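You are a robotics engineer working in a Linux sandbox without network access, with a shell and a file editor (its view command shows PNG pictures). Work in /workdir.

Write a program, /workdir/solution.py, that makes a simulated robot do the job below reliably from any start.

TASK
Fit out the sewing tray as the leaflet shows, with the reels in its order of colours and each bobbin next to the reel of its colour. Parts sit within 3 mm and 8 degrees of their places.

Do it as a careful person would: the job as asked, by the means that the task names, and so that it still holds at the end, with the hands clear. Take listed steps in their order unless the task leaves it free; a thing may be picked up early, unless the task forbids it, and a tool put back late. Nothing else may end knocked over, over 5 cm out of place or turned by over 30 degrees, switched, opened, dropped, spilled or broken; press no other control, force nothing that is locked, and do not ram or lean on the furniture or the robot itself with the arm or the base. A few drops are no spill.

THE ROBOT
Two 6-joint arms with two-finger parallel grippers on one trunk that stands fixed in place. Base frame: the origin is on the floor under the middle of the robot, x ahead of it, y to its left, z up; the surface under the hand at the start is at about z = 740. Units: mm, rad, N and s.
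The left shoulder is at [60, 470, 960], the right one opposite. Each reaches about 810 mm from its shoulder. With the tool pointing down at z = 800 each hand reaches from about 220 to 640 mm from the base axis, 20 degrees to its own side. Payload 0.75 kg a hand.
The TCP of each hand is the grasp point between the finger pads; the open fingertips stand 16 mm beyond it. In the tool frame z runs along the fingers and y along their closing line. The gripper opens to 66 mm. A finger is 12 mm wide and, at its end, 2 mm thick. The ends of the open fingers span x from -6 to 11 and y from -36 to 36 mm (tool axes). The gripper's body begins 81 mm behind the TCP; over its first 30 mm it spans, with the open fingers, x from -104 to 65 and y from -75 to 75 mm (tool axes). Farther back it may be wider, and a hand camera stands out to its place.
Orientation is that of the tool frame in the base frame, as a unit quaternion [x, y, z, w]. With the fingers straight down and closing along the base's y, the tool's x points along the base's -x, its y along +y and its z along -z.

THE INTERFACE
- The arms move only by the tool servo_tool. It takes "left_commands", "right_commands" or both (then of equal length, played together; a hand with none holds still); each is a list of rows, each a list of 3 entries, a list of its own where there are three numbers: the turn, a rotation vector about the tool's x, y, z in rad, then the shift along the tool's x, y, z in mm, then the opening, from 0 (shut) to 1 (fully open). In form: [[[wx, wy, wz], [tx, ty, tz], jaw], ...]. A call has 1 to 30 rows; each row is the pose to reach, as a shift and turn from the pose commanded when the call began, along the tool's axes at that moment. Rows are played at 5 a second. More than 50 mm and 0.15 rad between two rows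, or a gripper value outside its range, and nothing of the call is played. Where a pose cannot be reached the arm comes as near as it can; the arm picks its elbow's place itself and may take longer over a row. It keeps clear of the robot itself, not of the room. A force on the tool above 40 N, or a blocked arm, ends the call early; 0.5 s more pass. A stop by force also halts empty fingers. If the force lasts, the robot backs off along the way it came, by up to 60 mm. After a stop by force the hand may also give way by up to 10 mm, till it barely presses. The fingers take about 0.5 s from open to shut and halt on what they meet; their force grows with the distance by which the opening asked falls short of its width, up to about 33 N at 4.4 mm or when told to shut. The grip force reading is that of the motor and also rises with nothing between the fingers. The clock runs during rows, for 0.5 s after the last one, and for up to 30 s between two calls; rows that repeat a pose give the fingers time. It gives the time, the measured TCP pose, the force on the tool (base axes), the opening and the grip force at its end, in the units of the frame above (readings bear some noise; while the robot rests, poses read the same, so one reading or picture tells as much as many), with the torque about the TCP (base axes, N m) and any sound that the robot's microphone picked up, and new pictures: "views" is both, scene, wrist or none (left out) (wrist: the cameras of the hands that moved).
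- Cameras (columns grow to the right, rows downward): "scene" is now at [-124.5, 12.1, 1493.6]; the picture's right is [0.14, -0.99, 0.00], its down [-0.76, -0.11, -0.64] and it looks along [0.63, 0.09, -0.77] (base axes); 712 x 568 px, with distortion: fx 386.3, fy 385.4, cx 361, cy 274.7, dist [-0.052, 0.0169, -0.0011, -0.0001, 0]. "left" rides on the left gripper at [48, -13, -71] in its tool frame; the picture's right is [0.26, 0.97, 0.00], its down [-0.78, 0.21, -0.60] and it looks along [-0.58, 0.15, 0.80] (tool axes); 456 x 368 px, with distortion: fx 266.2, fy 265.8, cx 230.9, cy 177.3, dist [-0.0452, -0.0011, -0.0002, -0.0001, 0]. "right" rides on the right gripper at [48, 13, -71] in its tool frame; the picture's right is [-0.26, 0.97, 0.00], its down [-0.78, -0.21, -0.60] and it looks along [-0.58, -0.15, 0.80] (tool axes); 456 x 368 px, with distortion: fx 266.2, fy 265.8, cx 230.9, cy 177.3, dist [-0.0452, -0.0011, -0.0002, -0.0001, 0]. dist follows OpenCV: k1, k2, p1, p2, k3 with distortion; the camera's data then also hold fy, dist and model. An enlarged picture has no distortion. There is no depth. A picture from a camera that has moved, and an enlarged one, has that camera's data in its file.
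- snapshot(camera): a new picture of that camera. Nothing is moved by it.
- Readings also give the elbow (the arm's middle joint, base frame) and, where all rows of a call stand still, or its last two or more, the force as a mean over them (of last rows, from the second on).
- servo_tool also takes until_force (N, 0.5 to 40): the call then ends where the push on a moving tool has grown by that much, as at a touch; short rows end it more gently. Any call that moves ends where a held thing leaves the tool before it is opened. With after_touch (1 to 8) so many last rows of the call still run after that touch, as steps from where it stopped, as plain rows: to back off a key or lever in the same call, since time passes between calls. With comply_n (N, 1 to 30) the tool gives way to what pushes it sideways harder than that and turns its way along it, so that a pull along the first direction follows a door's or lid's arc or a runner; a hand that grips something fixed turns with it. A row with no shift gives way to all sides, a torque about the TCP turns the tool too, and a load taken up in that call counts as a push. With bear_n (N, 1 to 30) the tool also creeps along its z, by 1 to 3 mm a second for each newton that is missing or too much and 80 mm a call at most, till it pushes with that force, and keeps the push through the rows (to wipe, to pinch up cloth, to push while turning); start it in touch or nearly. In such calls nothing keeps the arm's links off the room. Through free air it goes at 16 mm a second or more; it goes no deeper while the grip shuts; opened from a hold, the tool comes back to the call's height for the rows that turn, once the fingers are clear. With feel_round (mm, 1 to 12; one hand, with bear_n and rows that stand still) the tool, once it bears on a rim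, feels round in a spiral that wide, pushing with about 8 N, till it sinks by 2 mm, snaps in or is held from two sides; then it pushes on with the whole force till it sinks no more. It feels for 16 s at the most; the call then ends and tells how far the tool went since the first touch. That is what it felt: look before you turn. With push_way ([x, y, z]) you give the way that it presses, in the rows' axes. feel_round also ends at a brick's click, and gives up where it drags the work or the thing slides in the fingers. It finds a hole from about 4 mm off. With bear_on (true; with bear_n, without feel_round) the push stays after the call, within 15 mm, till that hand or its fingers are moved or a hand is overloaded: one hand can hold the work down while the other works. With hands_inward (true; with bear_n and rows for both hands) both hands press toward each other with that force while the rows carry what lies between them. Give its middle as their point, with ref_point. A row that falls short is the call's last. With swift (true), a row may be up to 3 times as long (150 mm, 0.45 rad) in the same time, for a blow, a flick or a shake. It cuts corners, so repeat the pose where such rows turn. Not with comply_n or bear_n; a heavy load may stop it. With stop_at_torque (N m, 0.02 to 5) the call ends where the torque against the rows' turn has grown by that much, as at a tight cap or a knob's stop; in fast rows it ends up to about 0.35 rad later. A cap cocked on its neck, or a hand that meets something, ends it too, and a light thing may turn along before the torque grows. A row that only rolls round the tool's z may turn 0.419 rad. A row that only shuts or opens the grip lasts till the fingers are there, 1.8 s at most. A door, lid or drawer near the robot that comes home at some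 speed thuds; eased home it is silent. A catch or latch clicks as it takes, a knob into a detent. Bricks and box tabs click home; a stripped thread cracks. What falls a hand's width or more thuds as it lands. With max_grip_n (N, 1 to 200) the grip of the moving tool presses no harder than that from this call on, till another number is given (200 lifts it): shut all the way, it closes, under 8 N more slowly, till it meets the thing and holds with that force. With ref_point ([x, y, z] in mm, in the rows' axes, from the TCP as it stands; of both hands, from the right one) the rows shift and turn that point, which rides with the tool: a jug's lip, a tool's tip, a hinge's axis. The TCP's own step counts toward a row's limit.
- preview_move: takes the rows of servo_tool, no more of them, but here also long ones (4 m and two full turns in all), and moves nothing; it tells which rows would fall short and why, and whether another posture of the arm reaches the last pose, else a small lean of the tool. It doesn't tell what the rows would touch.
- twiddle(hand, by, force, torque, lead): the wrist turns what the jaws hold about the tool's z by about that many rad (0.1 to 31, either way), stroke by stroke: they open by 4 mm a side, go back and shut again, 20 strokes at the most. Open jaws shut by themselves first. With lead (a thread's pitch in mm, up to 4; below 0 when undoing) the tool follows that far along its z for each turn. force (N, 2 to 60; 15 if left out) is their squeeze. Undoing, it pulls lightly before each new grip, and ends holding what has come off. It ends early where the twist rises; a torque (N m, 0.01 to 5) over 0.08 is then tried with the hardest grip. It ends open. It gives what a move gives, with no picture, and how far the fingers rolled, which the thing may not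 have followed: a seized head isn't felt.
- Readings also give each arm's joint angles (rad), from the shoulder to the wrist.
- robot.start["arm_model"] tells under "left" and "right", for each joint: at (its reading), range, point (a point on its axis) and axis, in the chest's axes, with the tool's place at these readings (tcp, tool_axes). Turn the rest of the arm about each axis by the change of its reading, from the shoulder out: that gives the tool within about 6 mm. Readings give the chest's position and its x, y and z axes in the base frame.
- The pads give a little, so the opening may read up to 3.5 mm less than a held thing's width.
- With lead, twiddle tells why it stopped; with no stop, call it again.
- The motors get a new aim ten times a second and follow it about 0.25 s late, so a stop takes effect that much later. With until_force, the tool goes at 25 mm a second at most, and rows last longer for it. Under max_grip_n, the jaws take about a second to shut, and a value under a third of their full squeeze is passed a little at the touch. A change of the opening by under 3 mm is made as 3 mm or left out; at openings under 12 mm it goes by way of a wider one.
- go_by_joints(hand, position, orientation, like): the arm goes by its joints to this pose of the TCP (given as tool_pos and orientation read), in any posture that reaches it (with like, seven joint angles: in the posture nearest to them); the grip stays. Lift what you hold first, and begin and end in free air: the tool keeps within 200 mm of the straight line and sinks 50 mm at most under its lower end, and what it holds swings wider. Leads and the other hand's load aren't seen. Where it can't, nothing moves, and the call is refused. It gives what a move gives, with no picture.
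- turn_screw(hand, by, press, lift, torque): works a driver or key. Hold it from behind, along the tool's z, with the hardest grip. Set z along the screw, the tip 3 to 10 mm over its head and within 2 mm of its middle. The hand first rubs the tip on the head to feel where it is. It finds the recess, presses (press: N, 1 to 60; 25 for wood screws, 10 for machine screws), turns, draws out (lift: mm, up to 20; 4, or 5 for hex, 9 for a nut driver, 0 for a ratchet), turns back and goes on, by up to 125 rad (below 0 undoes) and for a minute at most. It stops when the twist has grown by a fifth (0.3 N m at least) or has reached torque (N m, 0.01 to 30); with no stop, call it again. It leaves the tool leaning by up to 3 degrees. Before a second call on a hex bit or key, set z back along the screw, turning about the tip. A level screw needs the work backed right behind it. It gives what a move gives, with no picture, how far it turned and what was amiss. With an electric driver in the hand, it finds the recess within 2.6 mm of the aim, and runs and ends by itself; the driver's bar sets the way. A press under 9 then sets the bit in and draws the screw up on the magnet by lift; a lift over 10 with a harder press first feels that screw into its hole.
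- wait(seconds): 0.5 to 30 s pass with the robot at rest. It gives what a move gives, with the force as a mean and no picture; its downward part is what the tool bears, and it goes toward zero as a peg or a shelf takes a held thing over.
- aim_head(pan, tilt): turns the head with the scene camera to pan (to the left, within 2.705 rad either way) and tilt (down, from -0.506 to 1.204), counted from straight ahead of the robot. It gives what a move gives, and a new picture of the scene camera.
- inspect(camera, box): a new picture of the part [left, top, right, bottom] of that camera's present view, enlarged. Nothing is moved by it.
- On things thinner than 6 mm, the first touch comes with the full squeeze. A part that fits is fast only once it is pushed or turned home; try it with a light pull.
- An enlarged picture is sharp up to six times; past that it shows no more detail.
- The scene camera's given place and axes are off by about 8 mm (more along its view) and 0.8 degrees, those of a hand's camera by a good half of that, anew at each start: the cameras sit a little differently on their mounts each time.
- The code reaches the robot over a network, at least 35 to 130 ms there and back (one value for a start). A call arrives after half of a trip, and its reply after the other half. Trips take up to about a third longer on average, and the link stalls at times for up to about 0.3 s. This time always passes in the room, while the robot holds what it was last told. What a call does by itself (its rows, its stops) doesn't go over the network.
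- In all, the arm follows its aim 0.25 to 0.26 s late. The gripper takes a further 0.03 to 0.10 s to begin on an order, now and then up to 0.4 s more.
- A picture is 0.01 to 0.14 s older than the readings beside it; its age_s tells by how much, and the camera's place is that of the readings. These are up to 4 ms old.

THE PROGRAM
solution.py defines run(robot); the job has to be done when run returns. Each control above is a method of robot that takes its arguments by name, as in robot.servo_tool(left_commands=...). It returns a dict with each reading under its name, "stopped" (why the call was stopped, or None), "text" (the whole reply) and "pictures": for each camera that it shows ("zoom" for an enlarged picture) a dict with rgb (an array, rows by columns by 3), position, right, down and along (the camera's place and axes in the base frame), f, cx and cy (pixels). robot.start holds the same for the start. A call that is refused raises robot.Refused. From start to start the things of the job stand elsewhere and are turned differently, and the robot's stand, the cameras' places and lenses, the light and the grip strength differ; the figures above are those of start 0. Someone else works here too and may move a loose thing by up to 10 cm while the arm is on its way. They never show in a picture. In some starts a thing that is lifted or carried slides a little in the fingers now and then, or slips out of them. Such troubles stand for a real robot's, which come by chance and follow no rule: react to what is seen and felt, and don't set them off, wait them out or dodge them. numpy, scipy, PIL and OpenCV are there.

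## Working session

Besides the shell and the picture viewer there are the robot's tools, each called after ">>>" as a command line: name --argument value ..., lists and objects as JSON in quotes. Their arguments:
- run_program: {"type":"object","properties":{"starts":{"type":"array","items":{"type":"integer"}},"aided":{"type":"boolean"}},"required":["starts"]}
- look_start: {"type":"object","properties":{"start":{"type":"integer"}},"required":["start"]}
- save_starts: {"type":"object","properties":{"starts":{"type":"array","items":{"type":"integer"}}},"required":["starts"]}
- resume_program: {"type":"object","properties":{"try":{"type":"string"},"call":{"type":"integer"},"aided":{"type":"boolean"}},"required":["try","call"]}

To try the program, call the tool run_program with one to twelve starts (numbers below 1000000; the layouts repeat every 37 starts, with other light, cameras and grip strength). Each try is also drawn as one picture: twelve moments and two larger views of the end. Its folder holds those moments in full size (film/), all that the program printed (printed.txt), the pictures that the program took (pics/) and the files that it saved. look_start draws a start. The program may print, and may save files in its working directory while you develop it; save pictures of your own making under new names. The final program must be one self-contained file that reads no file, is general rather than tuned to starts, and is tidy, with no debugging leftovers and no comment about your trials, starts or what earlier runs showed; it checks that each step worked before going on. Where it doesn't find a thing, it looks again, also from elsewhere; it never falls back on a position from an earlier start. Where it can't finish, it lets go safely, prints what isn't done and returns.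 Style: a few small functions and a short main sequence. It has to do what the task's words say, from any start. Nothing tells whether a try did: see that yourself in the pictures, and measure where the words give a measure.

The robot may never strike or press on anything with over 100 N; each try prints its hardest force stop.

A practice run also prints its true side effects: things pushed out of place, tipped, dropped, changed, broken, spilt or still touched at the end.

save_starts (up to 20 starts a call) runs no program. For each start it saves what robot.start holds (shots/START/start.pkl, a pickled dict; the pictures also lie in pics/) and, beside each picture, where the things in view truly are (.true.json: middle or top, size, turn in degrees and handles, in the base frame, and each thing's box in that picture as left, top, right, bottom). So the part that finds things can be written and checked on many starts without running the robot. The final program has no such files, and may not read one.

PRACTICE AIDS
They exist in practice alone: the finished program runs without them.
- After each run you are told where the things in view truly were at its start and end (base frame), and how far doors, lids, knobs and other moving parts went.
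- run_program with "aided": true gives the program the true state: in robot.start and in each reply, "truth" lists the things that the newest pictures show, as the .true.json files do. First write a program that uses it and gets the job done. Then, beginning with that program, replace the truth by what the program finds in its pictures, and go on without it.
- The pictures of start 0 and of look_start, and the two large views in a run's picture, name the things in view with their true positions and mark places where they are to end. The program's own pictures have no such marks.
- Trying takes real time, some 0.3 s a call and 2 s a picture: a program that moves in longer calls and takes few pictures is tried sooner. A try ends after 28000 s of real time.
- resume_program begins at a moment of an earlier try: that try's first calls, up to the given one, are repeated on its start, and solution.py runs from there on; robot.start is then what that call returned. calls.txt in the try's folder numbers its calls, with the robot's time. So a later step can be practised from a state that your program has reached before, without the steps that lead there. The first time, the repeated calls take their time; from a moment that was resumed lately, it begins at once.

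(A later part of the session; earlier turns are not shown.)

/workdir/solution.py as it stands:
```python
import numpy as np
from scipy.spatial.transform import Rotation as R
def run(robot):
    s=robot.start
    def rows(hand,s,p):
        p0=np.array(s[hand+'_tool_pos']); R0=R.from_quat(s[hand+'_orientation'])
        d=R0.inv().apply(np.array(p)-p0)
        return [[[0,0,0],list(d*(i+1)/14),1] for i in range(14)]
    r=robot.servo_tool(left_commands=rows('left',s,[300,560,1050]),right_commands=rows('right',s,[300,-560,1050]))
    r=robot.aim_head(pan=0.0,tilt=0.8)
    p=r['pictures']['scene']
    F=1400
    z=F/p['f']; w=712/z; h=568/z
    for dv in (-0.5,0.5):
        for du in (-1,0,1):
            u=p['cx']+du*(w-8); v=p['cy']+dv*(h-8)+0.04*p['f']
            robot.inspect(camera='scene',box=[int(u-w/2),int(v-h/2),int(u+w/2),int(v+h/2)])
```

>>> run_program --starts '[0,1,2,3,4,5,6,7,8,9,10,11]'

```text
start 0: the program ran to its end; ended at 5 s after 8 calls; force stops 0; side effects: none; picture: runs/005_start0/film.png
truly, at the start (base frame, mm): sewing tray middle [480.0, 100.0, 761.0], turned -91.0 degrees; long divider middle [364.0, 67.0, 757.0], turned -84.0 degrees; short divider middle [284.0, 59.0, 757.0], turned -84.0 degrees; short divider middle [324.0, 63.0, 757.0], turned -84.0 degrees; bobbin rail middle [346.0, 525.0, 761.0], turned -167.0 degrees; cotton reel middle [410.0, 390.0, 761.0], turned 17.0 degrees; wound bobbin middle [308.0, 262.0, 746.0], turned 93.0 degrees; cotton reel middle [620.0, 275.0, 761.0], turned -129.0 degrees; wound bobbin middle [587.0, 490.0, 746.0], turned -151.0 degrees; cotton reel middle [538.0, 439.0, 761.0], turned 149.0 degrees; wound bobbin middle [555.0, 307.0, 746.0], turned -76.0 degrees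; cotton reel middle [616.0, 222.0, 761.0], turned -99.0 degrees; wound bobbin middle [376.0, 294.0, 746.0], turned 25.0 degrees; cotton reel middle [520.0, 359.0, 761.0], turned 148.0 degrees; wound bobbin middle [269.0, 333.0, 746.0], turned 115.0 degrees; pincushion middle [300.0, -249.0, 765.0], turned 45.0 degrees
truly, at the end (base frame, mm): sewing tray middle [480.0, 100.0, 761.0], turned -91.0 degrees; long divider middle [364.0, 67.0, 757.0], turned -84.0 degrees; short divider middle [284.0, 59.0, 757.0], turned -84.0 degrees; short divider middle [324.0, 63.0, 757.0], turned -84.0 degrees; bobbin rail middle [346.0, 525.0, 761.0], turned -167.0 degrees; cotton reel middle [410.0, 390.0, 761.0], turned 17.0 degrees; wound bobbin middle [308.0, 262.0, 746.0], turned 93.0 degrees; cotton reel middle [620.0, 275.0, 761.0], turned -129.0 degrees; wound bobbin middle [587.0, 490.0, 746.0], turned -151.0 degrees; cotton reel middle [538.0, 439.0, 761.0], turned 149.0 degrees; wound bobbin middle [555.0, 307.0, 746.0], turned -76.0 degrees; cotton reel middle [616.0, 222.0, 761.0], turned -99.0 degrees; wound bobbin middle [376.0, 294.0, 746.0], turned 25.0 degrees; cotton reel middle [520.0, 359.0, 761.0], turned 148.0 degrees; wound bobbin middle [269.0, 333.0, 746.0], turned 115.0 degrees; pincushion middle [300.0, -249.0, 765.0], turned 45.0 degrees

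start 1: the program ran to its end; ended at 5 s after 8 calls; force stops 0; side effects: none; picture: runs/005_start1/film.png
truly, at the start (base frame, mm): sewing tray middle [485.0, -60.0, 761.0], turned -94.0 degrees; long divider middle [365.0, 69.0, 757.0], turned -97.0 degrees; short divider middle [285.0, 79.0, 757.0], turned -97.0 degrees; short divider middle [325.0, 74.0, 757.0], turned -97.0 degrees; bobbin rail middle [451.0, 510.0, 761.0], turned 21.0 degrees; cotton reel middle [474.0, 290.0, 761.0], turned -95.0 degrees; wound bobbin middle [505.0, 152.0, 746.0], turned 59.0 degrees; cotton reel middle [621.0, 173.0, 761.0], turned -4.0 degrees; wound bobbin middle [427.0, 348.0, 746.0], turned 100.0 degrees; cotton reel middle [547.0, 345.0, 761.0], turned -10.0 degrees; wound bobbin middle [308.0, 272.0, 746.0], turned 133.0 degrees; cotton reel middle [568.0, 192.0, 761.0], turned -177.0 degrees; wound bobbin middle [433.0, 148.0, 746.0], turned -153.0 degrees; cotton reel middle [664.0, 232.0, 761.0], turned 172.0 degrees; wound bobbin middle [305.0, 346.0, 746.0], turned 124.0 degrees; pincushion middle [630.0, -87.0, 765.0], turned -100.0 degrees
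truly, at the end (base frame, mm): sewing tray middle [485.0, -60.0, 761.0], turned -94.0 degrees; long divider middle [365.0, 69.0, 757.0], turned -97.0 degrees; short divider middle [285.0, 79.0, 757.0], turned -97.0 degrees; short divider middle [325.0, 74.0, 757.0], turned -97.0 degrees; bobbin rail middle [451.0, 510.0, 761.0], turned 21.0 degrees; cotton reel middle [474.0, 290.0, 761.0], turned -95.0 degrees; wound bobbin middle [505.0, 152.0, 746.0], turned 59.0 degrees; cotton reel middle [621.0, 173.0, 761.0], turned -4.0 degrees; wound bobbin middle [427.0, 348.0, 746.0], turned 100.0 degrees; cotton reel middle [547.0, 345.0, 761.0], turned -10.0 degrees; wound bobbin middle [308.0, 272.0, 746.0], turned 133.0 degrees; cotton reel middle [568.0, 192.0, 761.0], turned -177.0 degrees; wound bobbin middle [433.0, 148.0, 746.0], turned -153.0 degrees; cotton reel middle [664.0, 232.0, 761.0], turned 172.0 degrees; wound bobbin middle [305.0, 346.0, 746.0], turned 124.0 degrees; pincushion middle [630.0, -87.0, 765.0], turned -100.0 degrees

start 2: the program ran to its end; ended at 5 s after 8 calls; force stops 0; side effects: none; picture: runs/005_start2/film.png
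truly, at the start (base frame, mm): sewing tray middle [556.0, -110.0, 761.0], turned -86.0 degrees; long divider middle [382.0, -166.0, 757.0], turned -77.0 degrees; short divider middle [304.0, -184.0, 757.0], turned -77.0 degrees; short divider middle [343.0, -175.0, 757.0], turned -77.0 degrees; bobbin rail middle [322.0, 148.0, 761.0], turned -100.0 degrees; cotton reel middle [397.0, 90.0, 761.0], turned -142.0 degrees; wound bobbin middle [394.0, 162.0, 746.0], turned -89.0 degrees; cotton reel middle [537.0, 85.0, 761.0], turned 19.0 degrees; wound bobbin middle [555.0, 319.0, 746.0], turned -107.0 degrees; cotton reel middle [638.0, 218.0, 761.0], turned -60.0 degrees; wound bobbin middle [474.0, 191.0, 746.0], turned -14.0 degrees; cotton reel middle [525.0, 142.0, 761.0], turned 78.0 degrees; wound bobbin middle [443.0, 113.0, 746.0], turned -170.0 degrees; cotton reel middle [567.0, 225.0, 761.0], turned -123.0 degrees; wound bobbin middle [385.0, 267.0, 746.0], turned 63.0 degrees; pincushion middle [291.0, -518.0, 765.0], turned -129.0 degrees
truly, at the end (base frame, mm): sewing tray middle [556.0, -110.0, 761.0], turned -86.0 degrees; long divider middle [382.0, -166.0, 757.0], turned -77.0 degrees; short divider middle [304.0, -184.0, 757.0], turned -77.0 degrees; short divider middle [343.0, -175.0, 757.0], turned -77.0 degrees; bobbin rail middle [322.0, 148.0, 761.0], turned -100.0 degrees; cotton reel middle [397.0, 90.0, 761.0], turned -142.0 degrees; wound bobbin middle [394.0, 162.0, 746.0], turned -89.0 degrees; cotton reel middle [537.0, 85.0, 761.0], turned 19.0 degrees; wound bobbin middle [555.0, 319.0, 746.0], turned -107.0 degrees; cotton reel middle [638.0, 218.0, 761.0], turned -60.0 degrees; wound bobbin middle [474.0, 191.0, 746.0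], turned -14.0 degrees; cotton reel middle [525.0, 142.0, 761.0], turned 78.0 degrees; wound bobbin middle [443.0, 113.0, 746.0], turned -170.0 degrees; cotton reel middle [567.0, 225.0, 761.0], turned -123.0 degrees; wound bobbin middle [385.0, 267.0, 746.0], turned 63.0 degrees; pincushion middle [291.0, -518.0, 765.0], turned -129.0 degrees

start 3: the program ran to its end; ended at 5 s after 8 calls; force stops 0; side effects: none; picture: runs/005_start3/film.png
truly, at the start (base frame, mm): sewing tray middle [600.0, -62.0, 761.0], turned -86.0 degrees; long divider middle [444.0, 15.0, 757.0], turned -80.0 degrees; short divider middle [365.0, 1.0, 757.0], turned -80.0 degrees; short divider middle [405.0, 8.0, 757.0], turned -80.0 degrees; bobbin rail middle [347.0, 175.0, 761.0], turned -115.0 degrees; cotton reel middle [554.0, 294.0, 761.0], turned 84.0 degrees; wound bobbin middle [446.0, 214.0, 746.0], turned 39.0 degrees; cotton reel middle [622.0, 146.0, 761.0], turned -146.0 degrees; wound bobbin middle [436.0, 384.0, 746.0], turned -153.0 degrees; cotton reel middle [730.0, 255.0, 761.0], turned -151.0 degrees; wound bobbin middle [579.0, 203.0, 746.0], turned -75.0 degrees; cotton reel middle [657.0, 215.0, 761.0], turned 77.0 degrees; wound bobbin middle [551.0, 140.0, 746.0], turned 112.0 degrees; cotton reel middle [601.0, 284.0, 761.0], turned -93.0 degrees; wound bobbin middle [349.0, 297.0, 746.0], turned 136.0 degrees; pincushion middle [500.0, -303.0, 765.0], turned -56.0 degrees
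truly, at the end (base frame, mm): sewing tray middle [600.0, -62.0, 761.0], turned -86.0 degrees; long divider middle [444.0, 15.0, 757.0], turned -80.0 degrees; short divider middle [365.0, 1.0, 757.0], turned -80.0 degrees; short divider middle [405.0, 8.0, 757.0], turned -80.0 degrees; bobbin rail middle [347.0, 175.0, 761.0], turned -115.0 degrees; cotton reel middle [554.0, 294.0, 761.0], turned 84.0 degrees; wound bobbin middle [446.0, 214.0, 746.0], turned 39.0 degrees; cotton reel middle [622.0, 146.0, 761.0], turned -146.0 degrees; wound bobbin middle [436.0, 384.0, 746.0], turned -153.0 degrees; cotton reel middle [730.0, 255.0, 761.0], turned -151.0 degrees; wound bobbin middle [579.0, 203.0, 746.0], turned -75.0 degrees; cotton reel middle [657.0, 215.0, 761.0], turned 77.0 degrees; wound bobbin middle [551.0, 140.0, 746.0], turned 112.0 degrees; cotton reel middle [601.0, 284.0, 761.0], turned -93.0 degrees; wound bobbin middle [349.0, 297.0, 746.0], turned 136.0 degrees; pincushion middle [500.0, -303.0, 765.0], turned -56.0 degrees

start 4: the program ran to its end; ended at 5 s after 8 calls; force stops 0; side effects: none; picture: runs/005_start4/film.png
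truly, at the start (base frame, mm): sewing tray middle [549.0, 20.0, 761.0], turned -94.0 degrees; long divider middle [367.0, 110.0, 757.0], turned -88.0 degrees; short divider middle [287.0, 107.0, 757.0], turned -88.0 degrees; short divider middle [327.0, 109.0, 757.0], turned -88.0 degrees; bobbin rail middle [320.0, 325.0, 761.0], turned -96.0 degrees; cotton reel middle [500.0, 275.0, 761.0], turned -90.0 degrees; wound bobbin middle [415.0, 249.0, 746.0], turned 58.0 degrees; cotton reel middle [635.0, 282.0, 761.0], turned -45.0 degrees; wound bobbin middle [568.0, 478.0, 746.0], turned -91.0 degrees; cotton reel middle [741.0, 318.0, 761.0], turned 45.0 degrees; wound bobbin middle [563.0, 369.0, 746.0], turned -167.0 degrees; cotton reel middle [438.0, 193.0, 761.0], turned -140.0 degrees; wound bobbin middle [427.0, 294.0, 746.0], turned -71.0 degrees; cotton reel middle [688.0, 242.0, 761.0], turned -30.0 degrees; wound bobbin middle [475.0, 421.0, 746.0], turned 98.0 degrees; pincushion middle [576.0, -219.0, 765.0], turned -142.0 degrees
truly, at the end (base frame, mm): sewing tray middle [549.0, 20.0, 761.0], turned -94.0 degrees; long divider middle [367.0, 110.0, 757.0], turned -88.0 degrees; short divider middle [287.0, 107.0, 757.0], turned -88.0 degrees; short divider middle [327.0, 109.0, 757.0], turned -88.0 degrees; bobbin rail middle [320.0, 325.0, 761.0], turned -96.0 degrees; cotton reel middle [500.0, 275.0, 761.0], turned -90.0 degrees; wound bobbin middle [415.0, 249.0, 746.0], turned 58.0 degrees; cotton reel middle [635.0, 282.0, 761.0], turned -45.0 degrees; wound bobbin middle [568.0, 478.0, 746.0], turned -91.0 degrees; cotton reel middle [741.0, 318.0, 761.0], turned 45.0 degrees; wound bobbin middle [563.0, 369.0, 746.0], turned -167.0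 degrees; cotton reel middle [438.0, 193.0, 761.0], turned -140.0 degrees; wound bobbin middle [427.0, 294.0, 746.0], turned -71.0 degrees; cotton reel middle [688.0, 242.0, 761.0], turned -30.0 degrees; wound bobbin middle [475.0, 421.0, 746.0], turned 98.0 degrees; pincushion middle [576.0, -219.0, 765.0], turned -142.0 degrees

start 5: the program ran to its end; ended at 5 s after 8 calls; force stops 0; side effects: none; picture: runs/005_start5/film.png
truly, at the start (base frame, mm): sewing tray middle [544.0, -21.0, 761.0], turned -69.0 degrees; long divider middle [381.0, 3.0, 757.0], turned -86.0 degrees; short divider middle [302.0, -3.0, 757.0], turned -86.0 degrees; short divider middle [341.0, 0.0, 757.0], turned -86.0 degrees; bobbin rail middle [282.0, 170.0, 761.0], turned 85.0 degrees; cotton reel middle [569.0, 272.0, 761.0], turned 116.0 degrees; wound bobbin middle [342.0, 246.0, 746.0], turned 172.0 degrees; cotton reel middle [658.0, 201.0, 761.0], turned -62.0 degrees; wound bobbin middle [569.0, 383.0, 746.0], turned -49.0 degrees; cotton reel middle [729.0, 345.0, 761.0], turned 170.0 degrees; wound bobbin middle [427.0, 175.0, 746.0], turned 73.0 degrees; cotton reel middle [539.0, 220.0, 761.0], turned 116.0 degrees; wound bobbin middle [422.0, 260.0, 746.0], turned 83.0 degrees; cotton reel middle [664.0, 334.0, 761.0], turned -87.0 degrees; wound bobbin middle [298.0, 331.0, 746.0], turned 11.0 degrees; pincushion middle [400.0, -366.0, 765.0], turned -88.0 degrees
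truly, at the end (base frame, mm): sewing tray middle [544.0, -21.0, 761.0], turned -69.0 degrees; long divider middle [381.0, 3.0, 757.0], turned -86.0 degrees; short divider middle [302.0, -3.0, 757.0], turned -86.0 degrees; short divider middle [341.0, 0.0, 757.0], turned -86.0 degrees; bobbin rail middle [282.0, 170.0, 761.0], turned 85.0 degrees; cotton reel middle [569.0, 272.0, 761.0], turned 116.0 degrees; wound bobbin middle [342.0, 246.0, 746.0], turned 172.0 degrees; cotton reel middle [658.0, 201.0, 761.0], turned -62.0 degrees; wound bobbin middle [569.0, 383.0, 746.0], turned -49.0 degrees; cotton reel middle [729.0, 345.0, 761.0], turned 170.0 degrees; wound bobbin middle [427.0, 175.0, 746.0], turned 73.0 degrees; cotton reel middle [539.0, 220.0, 761.0], turned 116.0 degrees; wound bobbin middle [422.0, 260.0, 746.0], turned 83.0 degrees; cotton reel middle [664.0, 334.0, 761.0], turned -87.0 degrees; wound bobbin middle [298.0, 331.0, 746.0], turned 11.0 degrees; pincushion middle [400.0, -366.0, 765.0], turned -88.0 degrees

start 6: the program ran to its end; ended at 5 s after 8 calls; force stops 0; side effects: none; picture: runs/005_start6/film.png
truly, at the start (base frame, mm): sewing tray middle [589.0, -51.0, 761.0], turned -95.0 degrees; long divider middle [398.0, -104.0, 757.0], turned -82.0 degrees; short divider middle [319.0, -115.0, 757.0], turned -82.0 degrees; short divider middle [358.0, -109.0, 757.0], turned -82.0 degrees; bobbin rail middle [331.0, 155.0, 761.0], turned 64.0 degrees; cotton reel middle [457.0, 186.0, 761.0], turned 110.0 degrees; wound bobbin middle [478.0, 249.0, 746.0], turned -120.0 degrees; cotton reel middle [687.0, 147.0, 761.0], turned 38.0 degrees; wound bobbin middle [452.0, 369.0, 746.0], turned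 -144.0 degrees; cotton reel middle [601.0, 317.0, 761.0], turned -1.0 degrees; wound bobbin middle [552.0, 251.0, 746.0], turned 171.0 degrees; cotton reel middle [547.0, 193.0, 761.0], turned 171.0 degrees; wound bobbin middle [477.0, -43.0, 746.0], turned 115.0 degrees; cotton reel middle [611.0, 185.0, 761.0], turned -73.0 degrees; wound bobbin middle [414.0, 253.0, 746.0], turned -89.0 degrees; pincushion middle [453.0, -448.0, 765.0], turned -163.0 degrees
truly, at the end (base frame, mm): sewing tray middle [589.0, -51.0, 761.0], turned -95.0 degrees; long divider middle [398.0, -104.0, 757.0], turned -82.0 degrees; short divider middle [319.0, -115.0, 757.0], turned -82.0 degrees; short divider middle [358.0, -109.0, 757.0], turned -82.0 degrees; bobbin rail middle [331.0, 155.0, 761.0], turned 64.0 degrees; cotton reel middle [457.0, 186.0, 761.0], turned 110.0 degrees; wound bobbin middle [478.0, 249.0, 746.0], turned -120.0 degrees; cotton reel middle [687.0, 147.0, 761.0], turned 38.0 degrees; wound bobbin middle [452.0, 369.0, 746.0], turned -144.0 degrees; cotton reel middle [601.0, 317.0, 761.0], turned -1.0 degrees; wound bobbin middle [552.0, 251.0, 746.0], turned 171.0 degrees; cotton reel middle [547.0, 193.0, 761.0], turned 171.0 degrees; wound bobbin middle [477.0, -43.0, 746.0], turned 115.0 degrees; cotton reel middle [611.0, 185.0, 761.0], turned -73.0 degrees; wound bobbin middle [414.0, 253.0, 746.0], turned -89.0 degrees; pincushion middle [453.0, -448.0, 765.0], turned -163.0 degrees

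start 7: the program ran to its end; ended at 5 s after 8 calls; force stops 0; side effects: none; picture: runs/005_start7/film.png
truly, at the start (base frame, mm): sewing tray middle [556.0, 46.0, 761.0], turned -85.0 degrees; long divider middle [399.0, 36.0, 757.0], turned -97.0 degrees; short divider middle [319.0, 46.0, 757.0], turned -97.0 degrees; short divider middle [359.0, 41.0, 757.0], turned -97.0 degrees; bobbin rail middle [351.0, 280.0, 761.0], turned 112.0 degrees; cotton reel middle [673.0, 408.0, 761.0], turned -106.0 degrees; wound bobbin middle [461.0, 259.0, 746.0], turned 80.0 degrees; cotton reel middle [636.0, 262.0, 761.0], turned 112.0 degrees; wound bobbin middle [608.0, 398.0, 746.0], turned -143.0 degrees; cotton reel middle [734.0, 463.0, 761.0], turned 25.0 degrees; wound bobbin middle [564.0, 331.0, 746.0], turned -18.0 degrees; cotton reel middle [615.0, 339.0, 761.0], turned 118.0 degrees; wound bobbin middle [514.0, 266.0, 746.0], turned 16.0 degrees; cotton reel middle [546.0, 394.0, 761.0], turned -101.0 degrees; wound bobbin middle [491.0, 393.0, 746.0], turned 85.0 degrees; pincushion middle [591.0, -211.0, 765.0], turned -110.0 degrees
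truly, at the end (base frame, mm): sewing tray middle [556.0, 46.0, 761.0], turned -85.0 degrees; long divider middle [399.0, 36.0, 757.0], turned -97.0 degrees; short divider middle [319.0, 46.0, 757.0], turned -97.0 degrees; short divider middle [359.0, 41.0, 757.0], turned -97.0 degrees; bobbin rail middle [351.0, 280.0, 761.0], turned 112.0 degrees; cotton reel middle [673.0, 408.0, 761.0], turned -106.0 degrees; wound bobbin middle [461.0, 259.0, 746.0], turned 80.0 degrees; cotton reel middle [636.0, 262.0, 761.0], turned 112.0 degrees; wound bobbin middle [608.0, 398.0, 746.0], turned -143.0 degrees; cotton reel middle [734.0, 463.0, 761.0], turned 25.0 degrees; wound bobbin middle [564.0, 331.0, 746.0], turned -18.0 degrees; cotton reel middle [615.0, 339.0, 761.0], turned 118.0 degrees; wound bobbin middle [514.0, 266.0, 746.0], turned 16.0 degrees; cotton reel middle [546.0, 394.0, 761.0], turned -101.0 degrees; wound bobbin middle [491.0, 393.0, 746.0], turned 85.0 degrees; pincushion middle [591.0, -211.0, 765.0], turned -110.0 degrees

start 8: the program ran to its end; ended at 6 s after 8 calls; force stops 0; side effects: none; picture: runs/005_start8/film.png
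truly, at the start (base frame, mm): sewing tray middle [543.0, -109.0, 761.0], turned -83.0 degrees; long divider middle [406.0, -188.0, 757.0], turned -95.0 degrees; short divider middle [327.0, -181.0, 757.0], turned -95.0 degrees; short divider middle [366.0, -184.0, 757.0], turned -95.0 degrees; bobbin rail middle [322.0, 22.0, 761.0], turned -89.0 degrees; cotton reel middle [563.0, 114.0, 761.0], turned -174.0 degrees; wound bobbin middle [483.0, 82.0, 746.0], turned 91.0 degrees; cotton reel middle [504.0, 212.0, 761.0], turned 88.0 degrees; wound bobbin middle [523.0, 427.0, 746.0], turned -119.0 degrees; cotton reel middle [575.0, 328.0, 761.0], turned -139.0 degrees; wound bobbin middle [352.0, 197.0, 746.0], turned 164.0 degrees; cotton reel middle [654.0, 138.0, 761.0], turned 103.0 degrees; wound bobbin middle [402.0, 79.0, 746.0], turned 34.0 degrees; cotton reel middle [599.0, 181.0, 761.0], turned 58.0 degrees; wound bobbin middle [373.0, 125.0, 746.0], turned -134.0 degrees; pincushion middle [512.0, -405.0, 765.0], turned 86.0 degrees
truly, at the end (base frame, mm): sewing tray middle [543.0, -109.0, 761.0], turned -83.0 degrees; long divider middle [406.0, -188.0, 757.0], turned -95.0 degrees; short divider middle [327.0, -181.0, 757.0], turned -95.0 degrees; short divider middle [366.0, -184.0, 757.0], turned -95.0 degrees; bobbin rail middle [322.0, 22.0, 761.0], turned -89.0 degrees; cotton reel middle [563.0, 114.0, 761.0], turned -174.0 degrees; wound bobbin middle [483.0, 82.0, 746.0], turned 91.0 degrees; cotton reel middle [504.0, 212.0, 761.0], turned 88.0 degrees; wound bobbin middle [523.0, 427.0, 746.0], turned -119.0 degrees; cotton reel middle [575.0, 328.0, 761.0], turned -139.0 degrees; wound bobbin middle [352.0, 197.0, 746.0], turned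 164.0 degrees; cotton reel middle [654.0, 138.0, 761.0], turned 103.0 degrees; wound bobbin middle [402.0, 79.0, 746.0], turned 34.0 degrees; cotton reel middle [599.0, 181.0, 761.0], turned 58.0 degrees; wound bobbin middle [373.0, 125.0, 746.0], turned -134.0 degrees; pincushion middle [512.0, -405.0, 765.0], turned 86.0 degrees

start 9: the program ran to its end; ended at 5 s after 8 calls; force stops 0; side effects: none; picture: runs/005_start9/film.png
truly, at the start (base frame, mm): sewing tray middle [534.0, -119.0, 761.0], turned -72.0 degrees; long divider middle [359.0, -107.0, 757.0], turned -75.0 degrees; short divider middle [282.0, -127.0, 757.0], turned -75.0 degrees; short divider middle [321.0, -117.0, 757.0], turned -75.0 degrees; bobbin rail middle [301.0, 269.0, 761.0], turned -98.0 degrees; cotton reel middle [554.0, 295.0, 761.0], turned 163.0 degrees; wound bobbin middle [353.0, 139.0, 746.0], turned 80.0 degrees; cotton reel middle [567.0, 135.0, 761.0], turned 170.0 degrees; wound bobbin middle [558.0, 349.0, 746.0], turned -102.0 degrees; cotton reel middle [613.0, 391.0, 761.0], turned -156.0 degrees; wound bobbin middle [399.0, 156.0, 746.0], turned -13.0 degrees; cotton reel middle [485.0, 85.0, 761.0], turned 71.0 degrees; wound bobbin middle [460.0, 152.0, 746.0], turned -60.0 degrees; cotton reel middle [548.0, 195.0, 761.0], turned -73.0 degrees; wound bobbin middle [405.0, 115.0, 746.0], turned 92.0 degrees; pincushion middle [601.0, -369.0, 765.0], turned -84.0 degrees
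truly, at the end (base frame, mm): sewing tray middle [534.0, -119.0, 761.0], turned -72.0 degrees; long divider middle [359.0, -107.0, 757.0], turned -75.0 degrees; short divider middle [282.0, -127.0, 757.0], turned -75.0 degrees; short divider middle [321.0, -117.0, 757.0], turned -75.0 degrees; bobbin rail middle [301.0, 269.0, 761.0], turned -98.0 degrees; cotton reel middle [554.0, 295.0, 761.0], turned 163.0 degrees; wound bobbin middle [353.0, 139.0, 746.0], turned 80.0 degrees; cotton reel middle [567.0, 135.0, 761.0], turned 170.0 degrees; wound bobbin middle [558.0, 349.0, 746.0], turned -102.0 degrees; cotton reel middle [613.0, 391.0, 761.0], turned -156.0 degrees; wound bobbin middle [399.0, 156.0, 746.0], turned -13.0 degrees; cotton reel middle [485.0, 85.0, 761.0], turned 71.0 degrees; wound bobbin middle [460.0, 152.0, 746.0], turned -60.0 degrees; cotton reel middle [548.0, 195.0, 761.0], turned -73.0 degrees; wound bobbin middle [405.0, 115.0, 746.0], turned 92.0 degrees; pincushion middle [601.0, -369.0, 765.0], turned -84.0 degrees

start 10: the program ran to its end; ended at 5 s after 8 calls; force stops 0; side effects: none; picture: runs/005_start10/film.png
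truly, at the start (base frame, mm): sewing tray middle [527.0, -26.0, 761.0], turned -93.0 degrees; long divider middle [373.0, 81.0, 757.0], turned -88.0 degrees; short divider middle [293.0, 78.0, 757.0], turned -88.0 degrees; short divider middle [333.0, 79.0, 757.0], turned -88.0 degrees; bobbin rail middle [332.0, 417.0, 761.0], turned -78.0 degrees; cotton reel middle [496.0, 346.0, 761.0], turned 146.0 degrees; wound bobbin middle [443.0, 171.0, 746.0], turned -29.0 degrees; cotton reel middle [605.0, 201.0, 761.0], turned -68.0 degrees; wound bobbin middle [597.0, 385.0, 746.0], turned -16.0 degrees; cotton reel middle [597.0, 436.0, 761.0], turned -150.0 degrees; wound bobbin middle [446.0, 219.0, 746.0], turned 18.0 degrees; cotton reel middle [567.0, 289.0, 761.0], turned -61.0 degrees; wound bobbin middle [504.0, 196.0, 746.0], turned 13.0 degrees; cotton reel middle [671.0, 327.0, 761.0], turned -75.0 degrees; wound bobbin middle [298.0, 226.0, 746.0], turned -26.0 degrees; pincushion middle [389.0, -280.0, 765.0], turned -22.0 degrees
truly, at the end (base frame, mm): sewing tray middle [527.0, -26.0, 761.0], turned -93.0 degrees; long divider middle [373.0, 81.0, 757.0], turned -88.0 degrees; short divider middle [293.0, 78.0, 757.0], turned -88.0 degrees; short divider middle [333.0, 79.0, 757.0], turned -88.0 degrees; bobbin rail middle [332.0, 417.0, 761.0], turned -78.0 degrees; cotton reel middle [496.0, 346.0, 761.0], turned 146.0 degrees; wound bobbin middle [443.0, 171.0, 746.0], turned -29.0 degrees; cotton reel middle [605.0, 201.0, 761.0], turned -68.0 degrees; wound bobbin middle [597.0, 385.0, 746.0], turned -16.0 degrees; cotton reel middle [597.0, 436.0, 761.0], turned -150.0 degrees; wound bobbin middle [446.0, 219.0, 746.0], turned 18.0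 degrees; cotton reel middle [567.0, 289.0, 761.0], turned -61.0 degrees; wound bobbin middle [504.0, 196.0, 746.0], turned 13.0 degrees; cotton reel middle [671.0, 327.0, 761.0], turned -75.0 degrees; wound bobbin middle [298.0, 226.0, 746.0], turned -26.0 degrees; pincushion middle [389.0, -280.0, 765.0], turned -22.0 degrees

start 11: the program ran to its end; ended at 5 s after 8 calls; force stops 0; side effects: none; picture: runs/005_start11/film.png
truly, at the start (base frame, mm): sewing tray middle [530.0, -68.0, 761.0], turned 108.0 degrees; long divider middle [384.0, 30.0, 757.0], turned -85.0 degrees; short divider middle [304.0, 22.0, 757.0], turned -85.0 degrees; short divider middle [344.0, 26.0, 757.0], turned -85.0 degrees; bobbin rail middle [482.0, 387.0, 761.0], turned 177.0 degrees; cotton reel middle [553.0, 312.0, 761.0], turned 45.0 degrees; wound bobbin middle [302.0, 155.0, 746.0], turned -109.0 degrees; cotton reel middle [591.0, 161.0, 761.0], turned 42.0 degrees; wound bobbin middle [540.0, 257.0, 746.0], turned 113.0 degrees; cotton reel middle [680.0, 357.0, 761.0], turned 159.0 degrees; wound bobbin middle [459.0, 277.0, 746.0], turned 81.0 degrees; cotton reel middle [520.0, 203.0, 761.0], turned 106.0 degrees; wound bobbin middle [446.0, 166.0, 746.0], turned 114.0 degrees; cotton reel middle [633.0, 224.0, 761.0], turned 58.0 degrees; wound bobbin middle [488.0, 157.0, 746.0], turned 109.0 degrees; pincushion middle [359.0, -451.0, 765.0], turned -155.0 degrees
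truly, at the end (base frame, mm): sewing tray middle [530.0, -68.0, 761.0], turned 108.0 degrees; long divider middle [384.0, 30.0, 757.0], turned -85.0 degrees; short divider middle [304.0, 22.0, 757.0], turned -85.0 degrees; short divider middle [344.0, 26.0, 757.0], turned -85.0 degrees; bobbin rail middle [482.0, 387.0, 761.0], turned 177.0 degrees; cotton reel middle [553.0, 312.0, 761.0], turned 45.0 degrees; wound bobbin middle [302.0, 155.0, 746.0], turned -109.0 degrees; cotton reel middle [591.0, 161.0, 761.0], turned 42.0 degrees; wound bobbin middle [540.0, 257.0, 746.0], turned 113.0 degrees; cotton reel middle [680.0, 357.0, 761.0], turned 159.0 degrees; wound bobbin middle [459.0, 277.0, 746.0], turned 81.0 degrees; cotton reel middle [520.0, 203.0, 761.0], turned 106.0 degrees; wound bobbin middle [446.0, 166.0, 746.0], turned 114.0 degrees; cotton reel middle [633.0, 224.0, 761.0], turned 58.0 degrees; wound bobbin middle [488.0, 157.0, 746.0], turned 109.0 degrees; pincushion middle [359.0, -451.0, 765.0], turned -155.0 degrees
```

```bash
cd /workdir; ls runs
```

```text
002_start1
004_start0
005_start0
005_start1
005_start10
005_start11
005_start2
005_start3
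005_start4
005_start5
005_start6
005_start7
005_start8
005_start9
```

```bash
cd /workdir
cat > dev.py <<'EOF'
import json,glob,numpy as np,cv2
from PIL import Image
def load(path):
    d=json.load(open(path[:-4]+'.json')); d={k:(np.array(v) if isinstance(v,list) else v) for k,v in d.items()}
    d['rgb']=np.array(Image.open(path).convert('RGB')); return d
def mosaic(tiles,F=1400):
    W,H=2100,1110; cx,cy=1050,500
    out=np.zeros((H,W,3),np.uint8)
    for t in tiles:
        k=F/t['f']
        M=np.array([[k,0,cx-k*t['cx']],[0,k,cy-k*t['cy']]])
        w=cv2.warpAffine(t['rgb'],M,(W,H),flags=cv2.INTER_LINEAR,borderMode=cv2.BORDER_REPLICATE)
        m=cv2.warpAffine(np.ones(t['rgb'].shape[:2],np.uint8),M,(W,H),flags=cv2.INTER_NEAREST)>0
        out[m]=w[m]
    d=dict(tiles[0]); d.update(rgb=out,f=F,cx=cx,cy=cy); return d
def survey(s,run='005'):
    return mosaic([load(p) for p in sorted(glob.glob(f'runs/{run}_start{s}/pics/*_zoom.png'))[:6]])
def truth(s): return json.load(open(f'shots/{s%37}/pics/000_scene.true.json'))['things']
EOF
python3 - <<'EOF'
from dev import *
Image.fromarray(survey(0)['rgb']).save('v/a.png')
W=Image.new('RGB',(4*400,3*170))
for s in range(12):
    m=survey(s); g=m['rgb']
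    t=truth(s)[0]['centre']
    lab=cv2.cvtColor(g,cv2.COLOR_RGB2LAB)
    Image.fromarray(g).save(f'v/s{s}.png')
EOF
```

```text
(no output)
```

View /workdir/v/a.png

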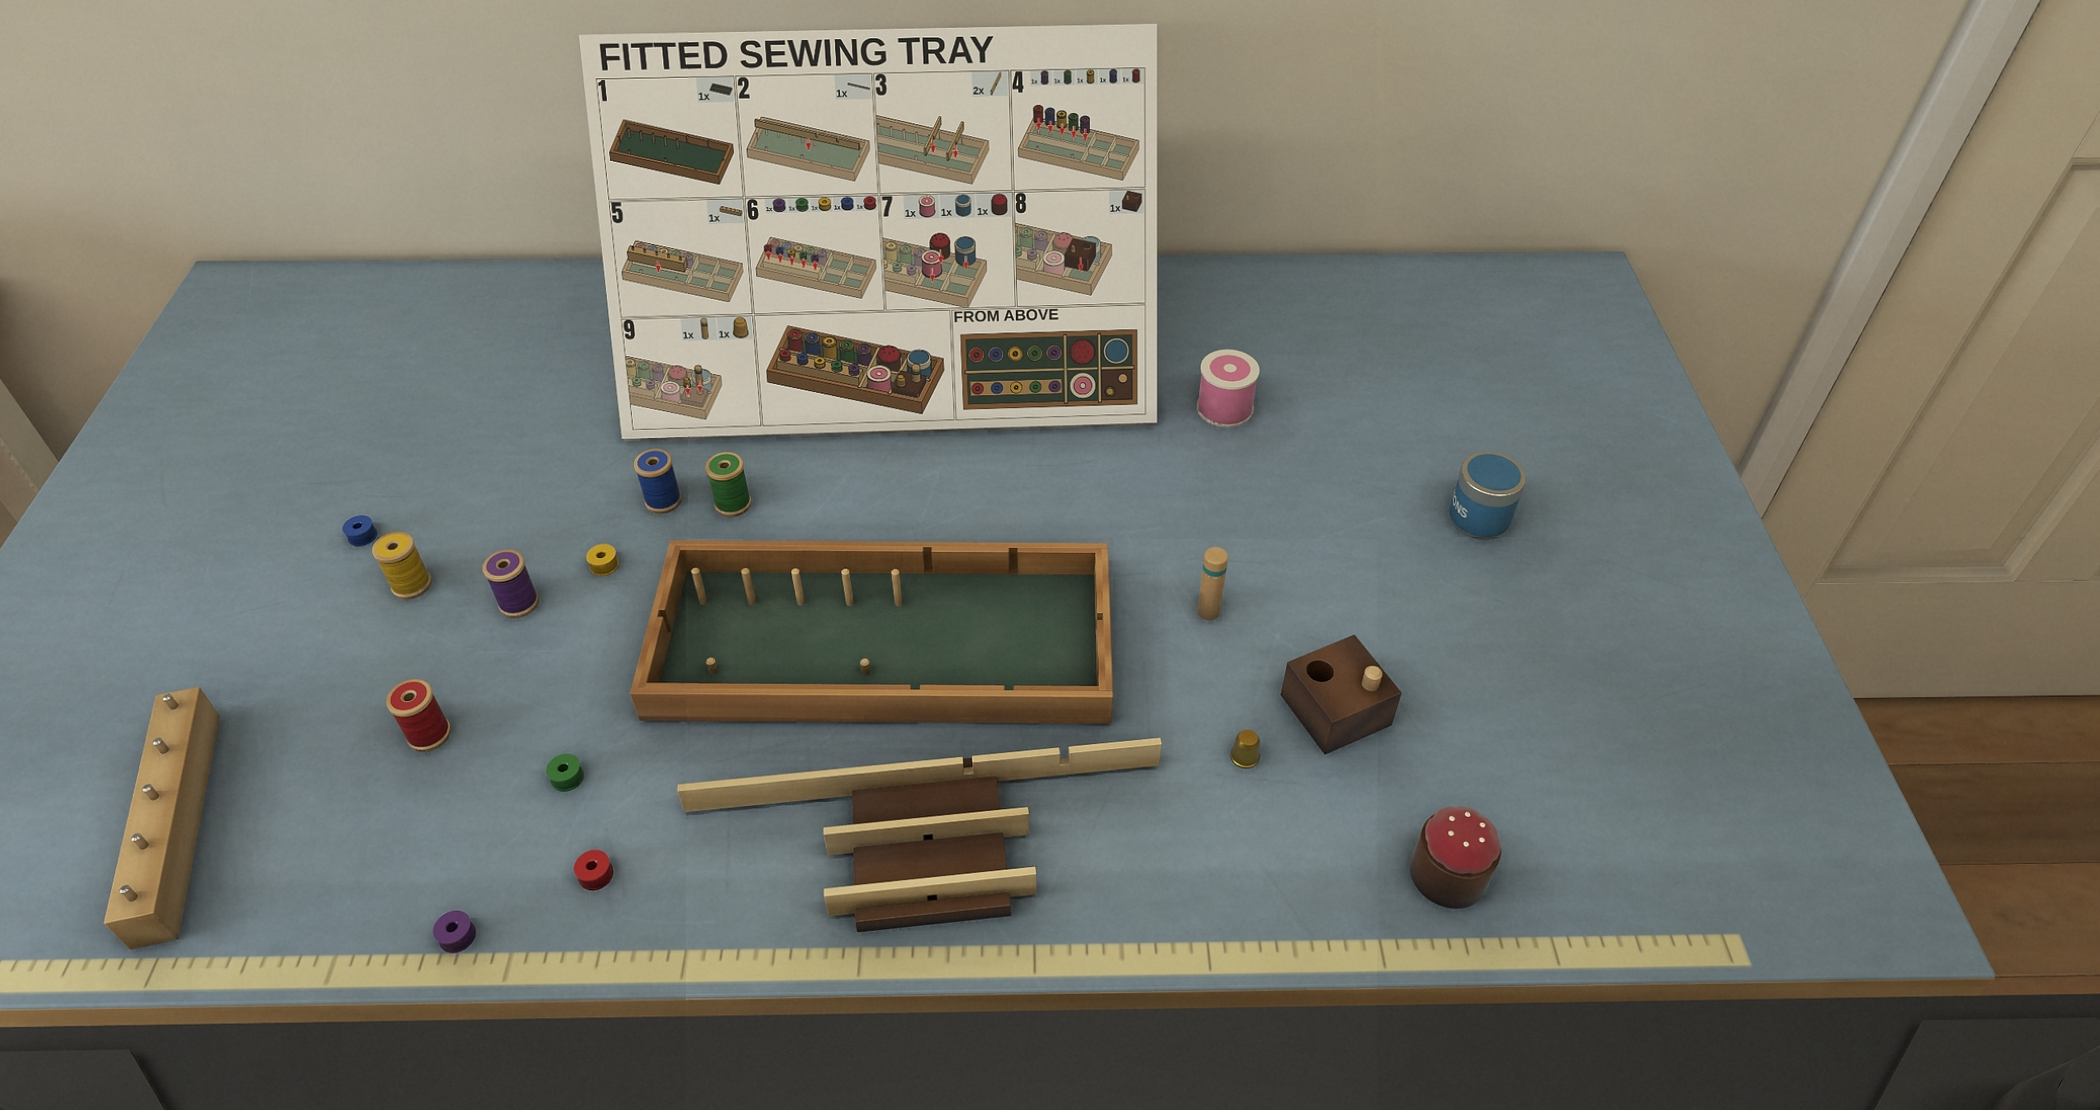

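```bash
cd /workdir; python3 - <<'EOF'
from dev import *
ref=survey(0)['rgb'][305:425,950:1150]
W=Image.new('RGB',(4*400,3*240))
for s in range(12):
    g=survey(s)['rgb']
    best=(-1,)
    for k in (0.8,0.87,0.94,1,1.07):
      for a in (-8,-4,0,4,8):
        M=cv2.getRotationMatrix2D((100,60),a,k)
        t=cv2.warpAffine(ref,M,(200,120),borderMode=cv2.BORDER_REPLICATE)
        r=cv2.matchTemplate(cv2.cvtColor(g[:600],cv2.COLOR_RGB2GRAY),cv2.cvtColor(t,cv2.COLOR_RGB2GRAY),cv2.TM_CCOEFF_NORMED)
        _,v,_,l=cv2.minMaxLoc(r)
        if v>best[0]: best=(v,l)
    x,y=best[1]; print(s,best)
    c=g[y:y+120,x:x+200].astype(float); c=c*230/np.percentile(c,95)
    W.paste(Image.fromarray(c.clip(0,255).astype(np.uint8)).resize((400,240),Image.BICUBIC),(400*(s%4),240*(s//4)))
W.save('v/a.png')
EOF
```

```text
0 (1.0, (950, 305))
1 (0.8945605158805847, (1190, 322))
2 (0.8384430408477783, (1263, 307))
3 (0.8317607045173645, (1254, 267))
4 (0.9250531792640686, (1164, 302))
5 (0.8986160159111023, (1265, 294))
6 (0.8902034163475037, (1105, 253))
7 (0.9536077380180359, (1060, 312))
8 (0.8641357421875, (1264, 302))
9 (0.9369020462036133, (1156, 315))
10 (0.8916852474212646, (1242, 314))
11 (0.9213132858276367, (1065, 302))
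```

View /workdir/v/a.png

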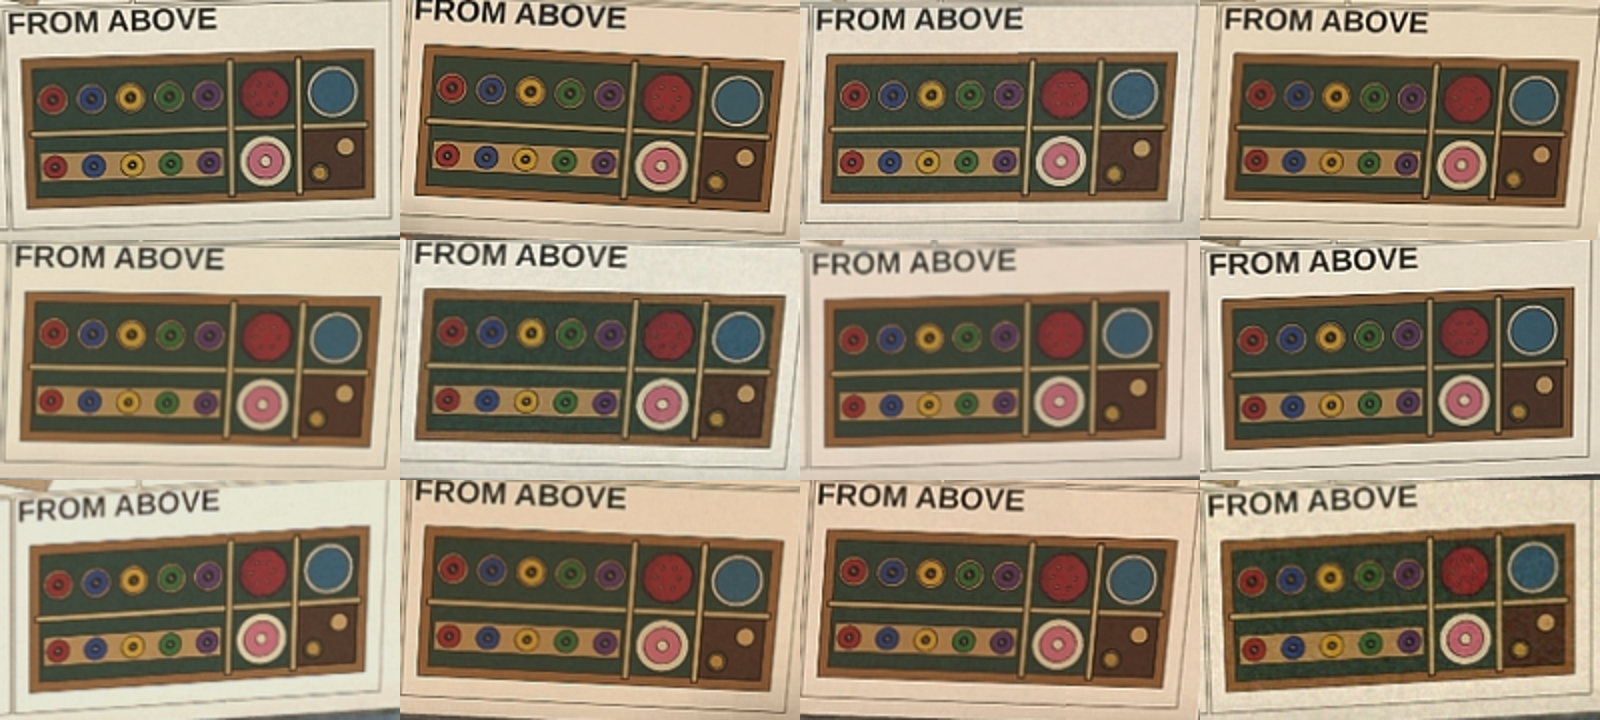

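```bash
cd /workdir
cat > explib.py <<'EOF'
import numpy as np, pickle, time
from scipy.spatial.transform import Rotation as R
SH={'left':np.array([60,470,960.]),'right':np.array([60,-470,960.])}
def pose(r,h):
    T=np.eye(4); T[:3,:3]=R.from_quat(r[h+'_orientation']).as_matrix(); T[:3,3]=r[h+'_tool_pos']; return T
def tool(p,yaw,tilt):
    T=np.eye(4); T[:3,:3]=(R.from_euler('z',yaw)*R.from_euler('y',np.pi-tilt)).as_matrix(); T[:3,3]=p; return T
def az(h,p): return np.arctan2(p[1]-SH[h][1],p[0]-SH[h][0])
def flip(T,a): 
    T=T.copy(); T[:3,:3]=T[:3,:3]@R.from_euler('z',a).as_matrix(); return T
class Rig:
    def __init__(s,robot):
        s.robot=robot; s.r=robot.start; s.cmd={h:pose(s.r,h) for h in SH}; s.jaw={h:1.0 for h in SH}; s.log=[]
    def go(s,h,T,hold=3,views='none',step=30,tag='',roll=None,**kw):
        D=np.linalg.inv(s.cmd[h])@T; w=R.from_matrix(D[:3,:3]).as_rotvec(); t=D[:3,3]
        n=max(1,int(np.ceil(max(np.linalg.norm(w)/0.14,np.linalg.norm(t)/step))))
        rows=[[list(w*min(1,(i+1)/n)),list(t*min(1,(i+1)/n)),s.jaw[h]] for i in range(min(30,n+hold))]
        s.r=s.robot.servo_tool(**{h+'_commands':rows},views=views,**kw); s.cmd[h]=T.copy()
        s.rec(h,tag); return s.r
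    def rec(s,h,tag):
        s.log.append(dict(h=h,tag=tag,cmd=s.cmd[h].copy(),r=s.r))
    def zoom(s,h,cam,box,tag):
        z=s.robot.inspect(camera=cam,box=[int(b) for b in box]); s.log.append(dict(h=h,tag=tag,cmd=s.cmd[h].copy(),r=dict(s.r,pictures=z['pictures'])))
    def szoom(s,h,X,w,tag):
        p=s.scene; d=np.array(X)-p['position']; u,v=p['cx']+p['f']*d@p['right']/(d@p['along']),p['cy']+p['f']*d@p['down']/(d@p['along'])
        s.zoom(h,'scene',[u-w,v-w*.8,u+w,v+w*.8],tag)
    def save(s): pickle.dump(s.log,open('log.pkl','wb'))
EOF
cat explib.py > solution.py; cat >> solution.py <<'EOF'
def run(robot):
    g=Rig(robot); t0=time.time()
    g.go('right',tool([300,-560,1050],0,0))
    g.scene=robot.aim_head(pan=0.0,tilt=0.8)['pictures']['scene']
    h='left'
    p=np.array([490,170,850.]); a=az(h,p)
    g.go(h,tool(p+[0,0,60],a,0.3),views='wrist',tag='cal')
    g.go(h,tool(p,a,0.3),views='wrist',tag='cal')
    for k in range(3):
        g.r=robot.wait(seconds=1); g.rec(h,'wait')
    for ax in range(3):
        for i in list(range(1,7))+list(range(5,-7,-1))+list(range(-5,1)):
            q=p.copy(); q[ax]+=1.5*i
            g.go(h,tool(q,a,0.3),views='wrist',tag=f'step{ax}')
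    print(time.time()-t0)
    for P,dy,tilt in [([440,170,860],0,0),([440,120,860],0.8,0),([440,200,850],-0.8,0),([500,100,860],0,0.5),([540,30,880],0,0.6),([400,100,900],0,0.2)]:
        g.go(h,tool(P,az(h,P)+dy,tilt),views='wrist',tag='cal')
    P=[480,140,900]
    g.go(h,flip(tool(P,az(h,P),0.0),1.5),views='wrist',tag='cal')
    g.szoom(h,[480,140,990],70,'grip')
    g.go(h,flip(tool(P,az(h,P),0.0),2.28),views='wrist',tag='cal')
    g.go(h,flip(tool(P,az(h,P),0.0),2.95),views='wrist',tag='cal')
    for P,tilt in [([480,140,900],0.6),([510,190,860],0.6),([510,120,860],0.6),([450,190,860],0.6),([450,100,860],0.6),([480,0,860],0.6),([510,40,860],0.6),([480,140,860],0.3)]:
        g.go(h,flip(tool(P,az(h,P),tilt),2.95),views='wrist',tag='cal')
        g.zoom(h,h,[114,92,342,276],'z2')
    g.szoom(h,[440,170,920],70,'grip')
    for j in (0.6,0.3,0.0):
        g.jaw[h]=j; g.go(h,g.cmd[h],hold=5,views='wrist',tag='jaw')
    g.save(); print(time.time()-t0)
EOF
```

```text
(no output)
```

>>> run_program --starts '[0]'

```text
start 0: the program ran to its end; ended at 162 s after 109 calls; force stops 0; side effects: none; picture: runs/006_start0/film.png
truly, at the start (base frame, mm): sewing tray middle [480.0, 100.0, 761.0], turned -91.0 degrees; long divider middle [364.0, 67.0, 757.0], turned -84.0 degrees; short divider middle [284.0, 59.0, 757.0], turned -84.0 degrees; short divider middle [324.0, 63.0, 757.0], turned -84.0 degrees; bobbin rail middle [346.0, 525.0, 761.0], turned -167.0 degrees; cotton reel middle [410.0, 390.0, 761.0], turned 17.0 degrees; wound bobbin middle [308.0, 262.0, 746.0], turned 93.0 degrees; cotton reel middle [620.0, 275.0, 761.0], turned -129.0 degrees; wound bobbin middle [587.0, 490.0, 746.0], turned -151.0 degrees; cotton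 reel middle [538.0, 439.0, 761.0], turned 149.0 degrees; wound bobbin middle [555.0, 307.0, 746.0], turned -76.0 degrees; cotton reel middle [616.0, 222.0, 761.0], turned -99.0 degrees; wound bobbin middle [376.0, 294.0, 746.0], turned 25.0 degrees; cotton reel middle [520.0, 359.0, 761.0], turned 148.0 degrees; wound bobbin middle [269.0, 333.0, 746.0], turned 115.0 degrees; pincushion middle [300.0, -249.0, 765.0], turned 45.0 degrees
truly, at the end (base frame, mm): sewing tray middle [480.0, 100.0, 761.0], turned -91.0 degrees; long divider middle [364.0, 67.0, 757.0], turned -84.0 degrees; short divider middle [284.0, 59.0, 757.0], turned -84.0 degrees; short divider middle [324.0, 63.0, 757.0], turned -84.0 degrees; bobbin rail middle [346.0, 525.0, 761.0], turned -167.0 degrees; cotton reel middle [410.0, 390.0, 761.0], turned 17.0 degrees; wound bobbin middle [308.0, 262.0, 746.0], turned 93.0 degrees; cotton reel middle [620.0, 275.0, 761.0], turned -129.0 degrees; wound bobbin middle [587.0, 490.0, 746.0], turned -151.0 degrees; cotton reel middle [538.0, 439.0, 761.0], turned 149.0 degrees; wound bobbin middle [555.0, 307.0, 746.0], turned -76.0 degrees; wound bobbin middle [376.0, 294.0, 746.0], turned 25.0 degrees; cotton reel middle [520.0, 359.0, 761.0], turned 148.0 degrees; wound bobbin middle [269.0, 333.0, 746.0], turned 115.0 degrees; pincushion middle [300.0, -249.0, 765.0], turned 45.0 degrees; button canister middle [593.0, -337.0, 764.0], turned 167.0 degrees
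64.27803587913513
87.01513862609863
```

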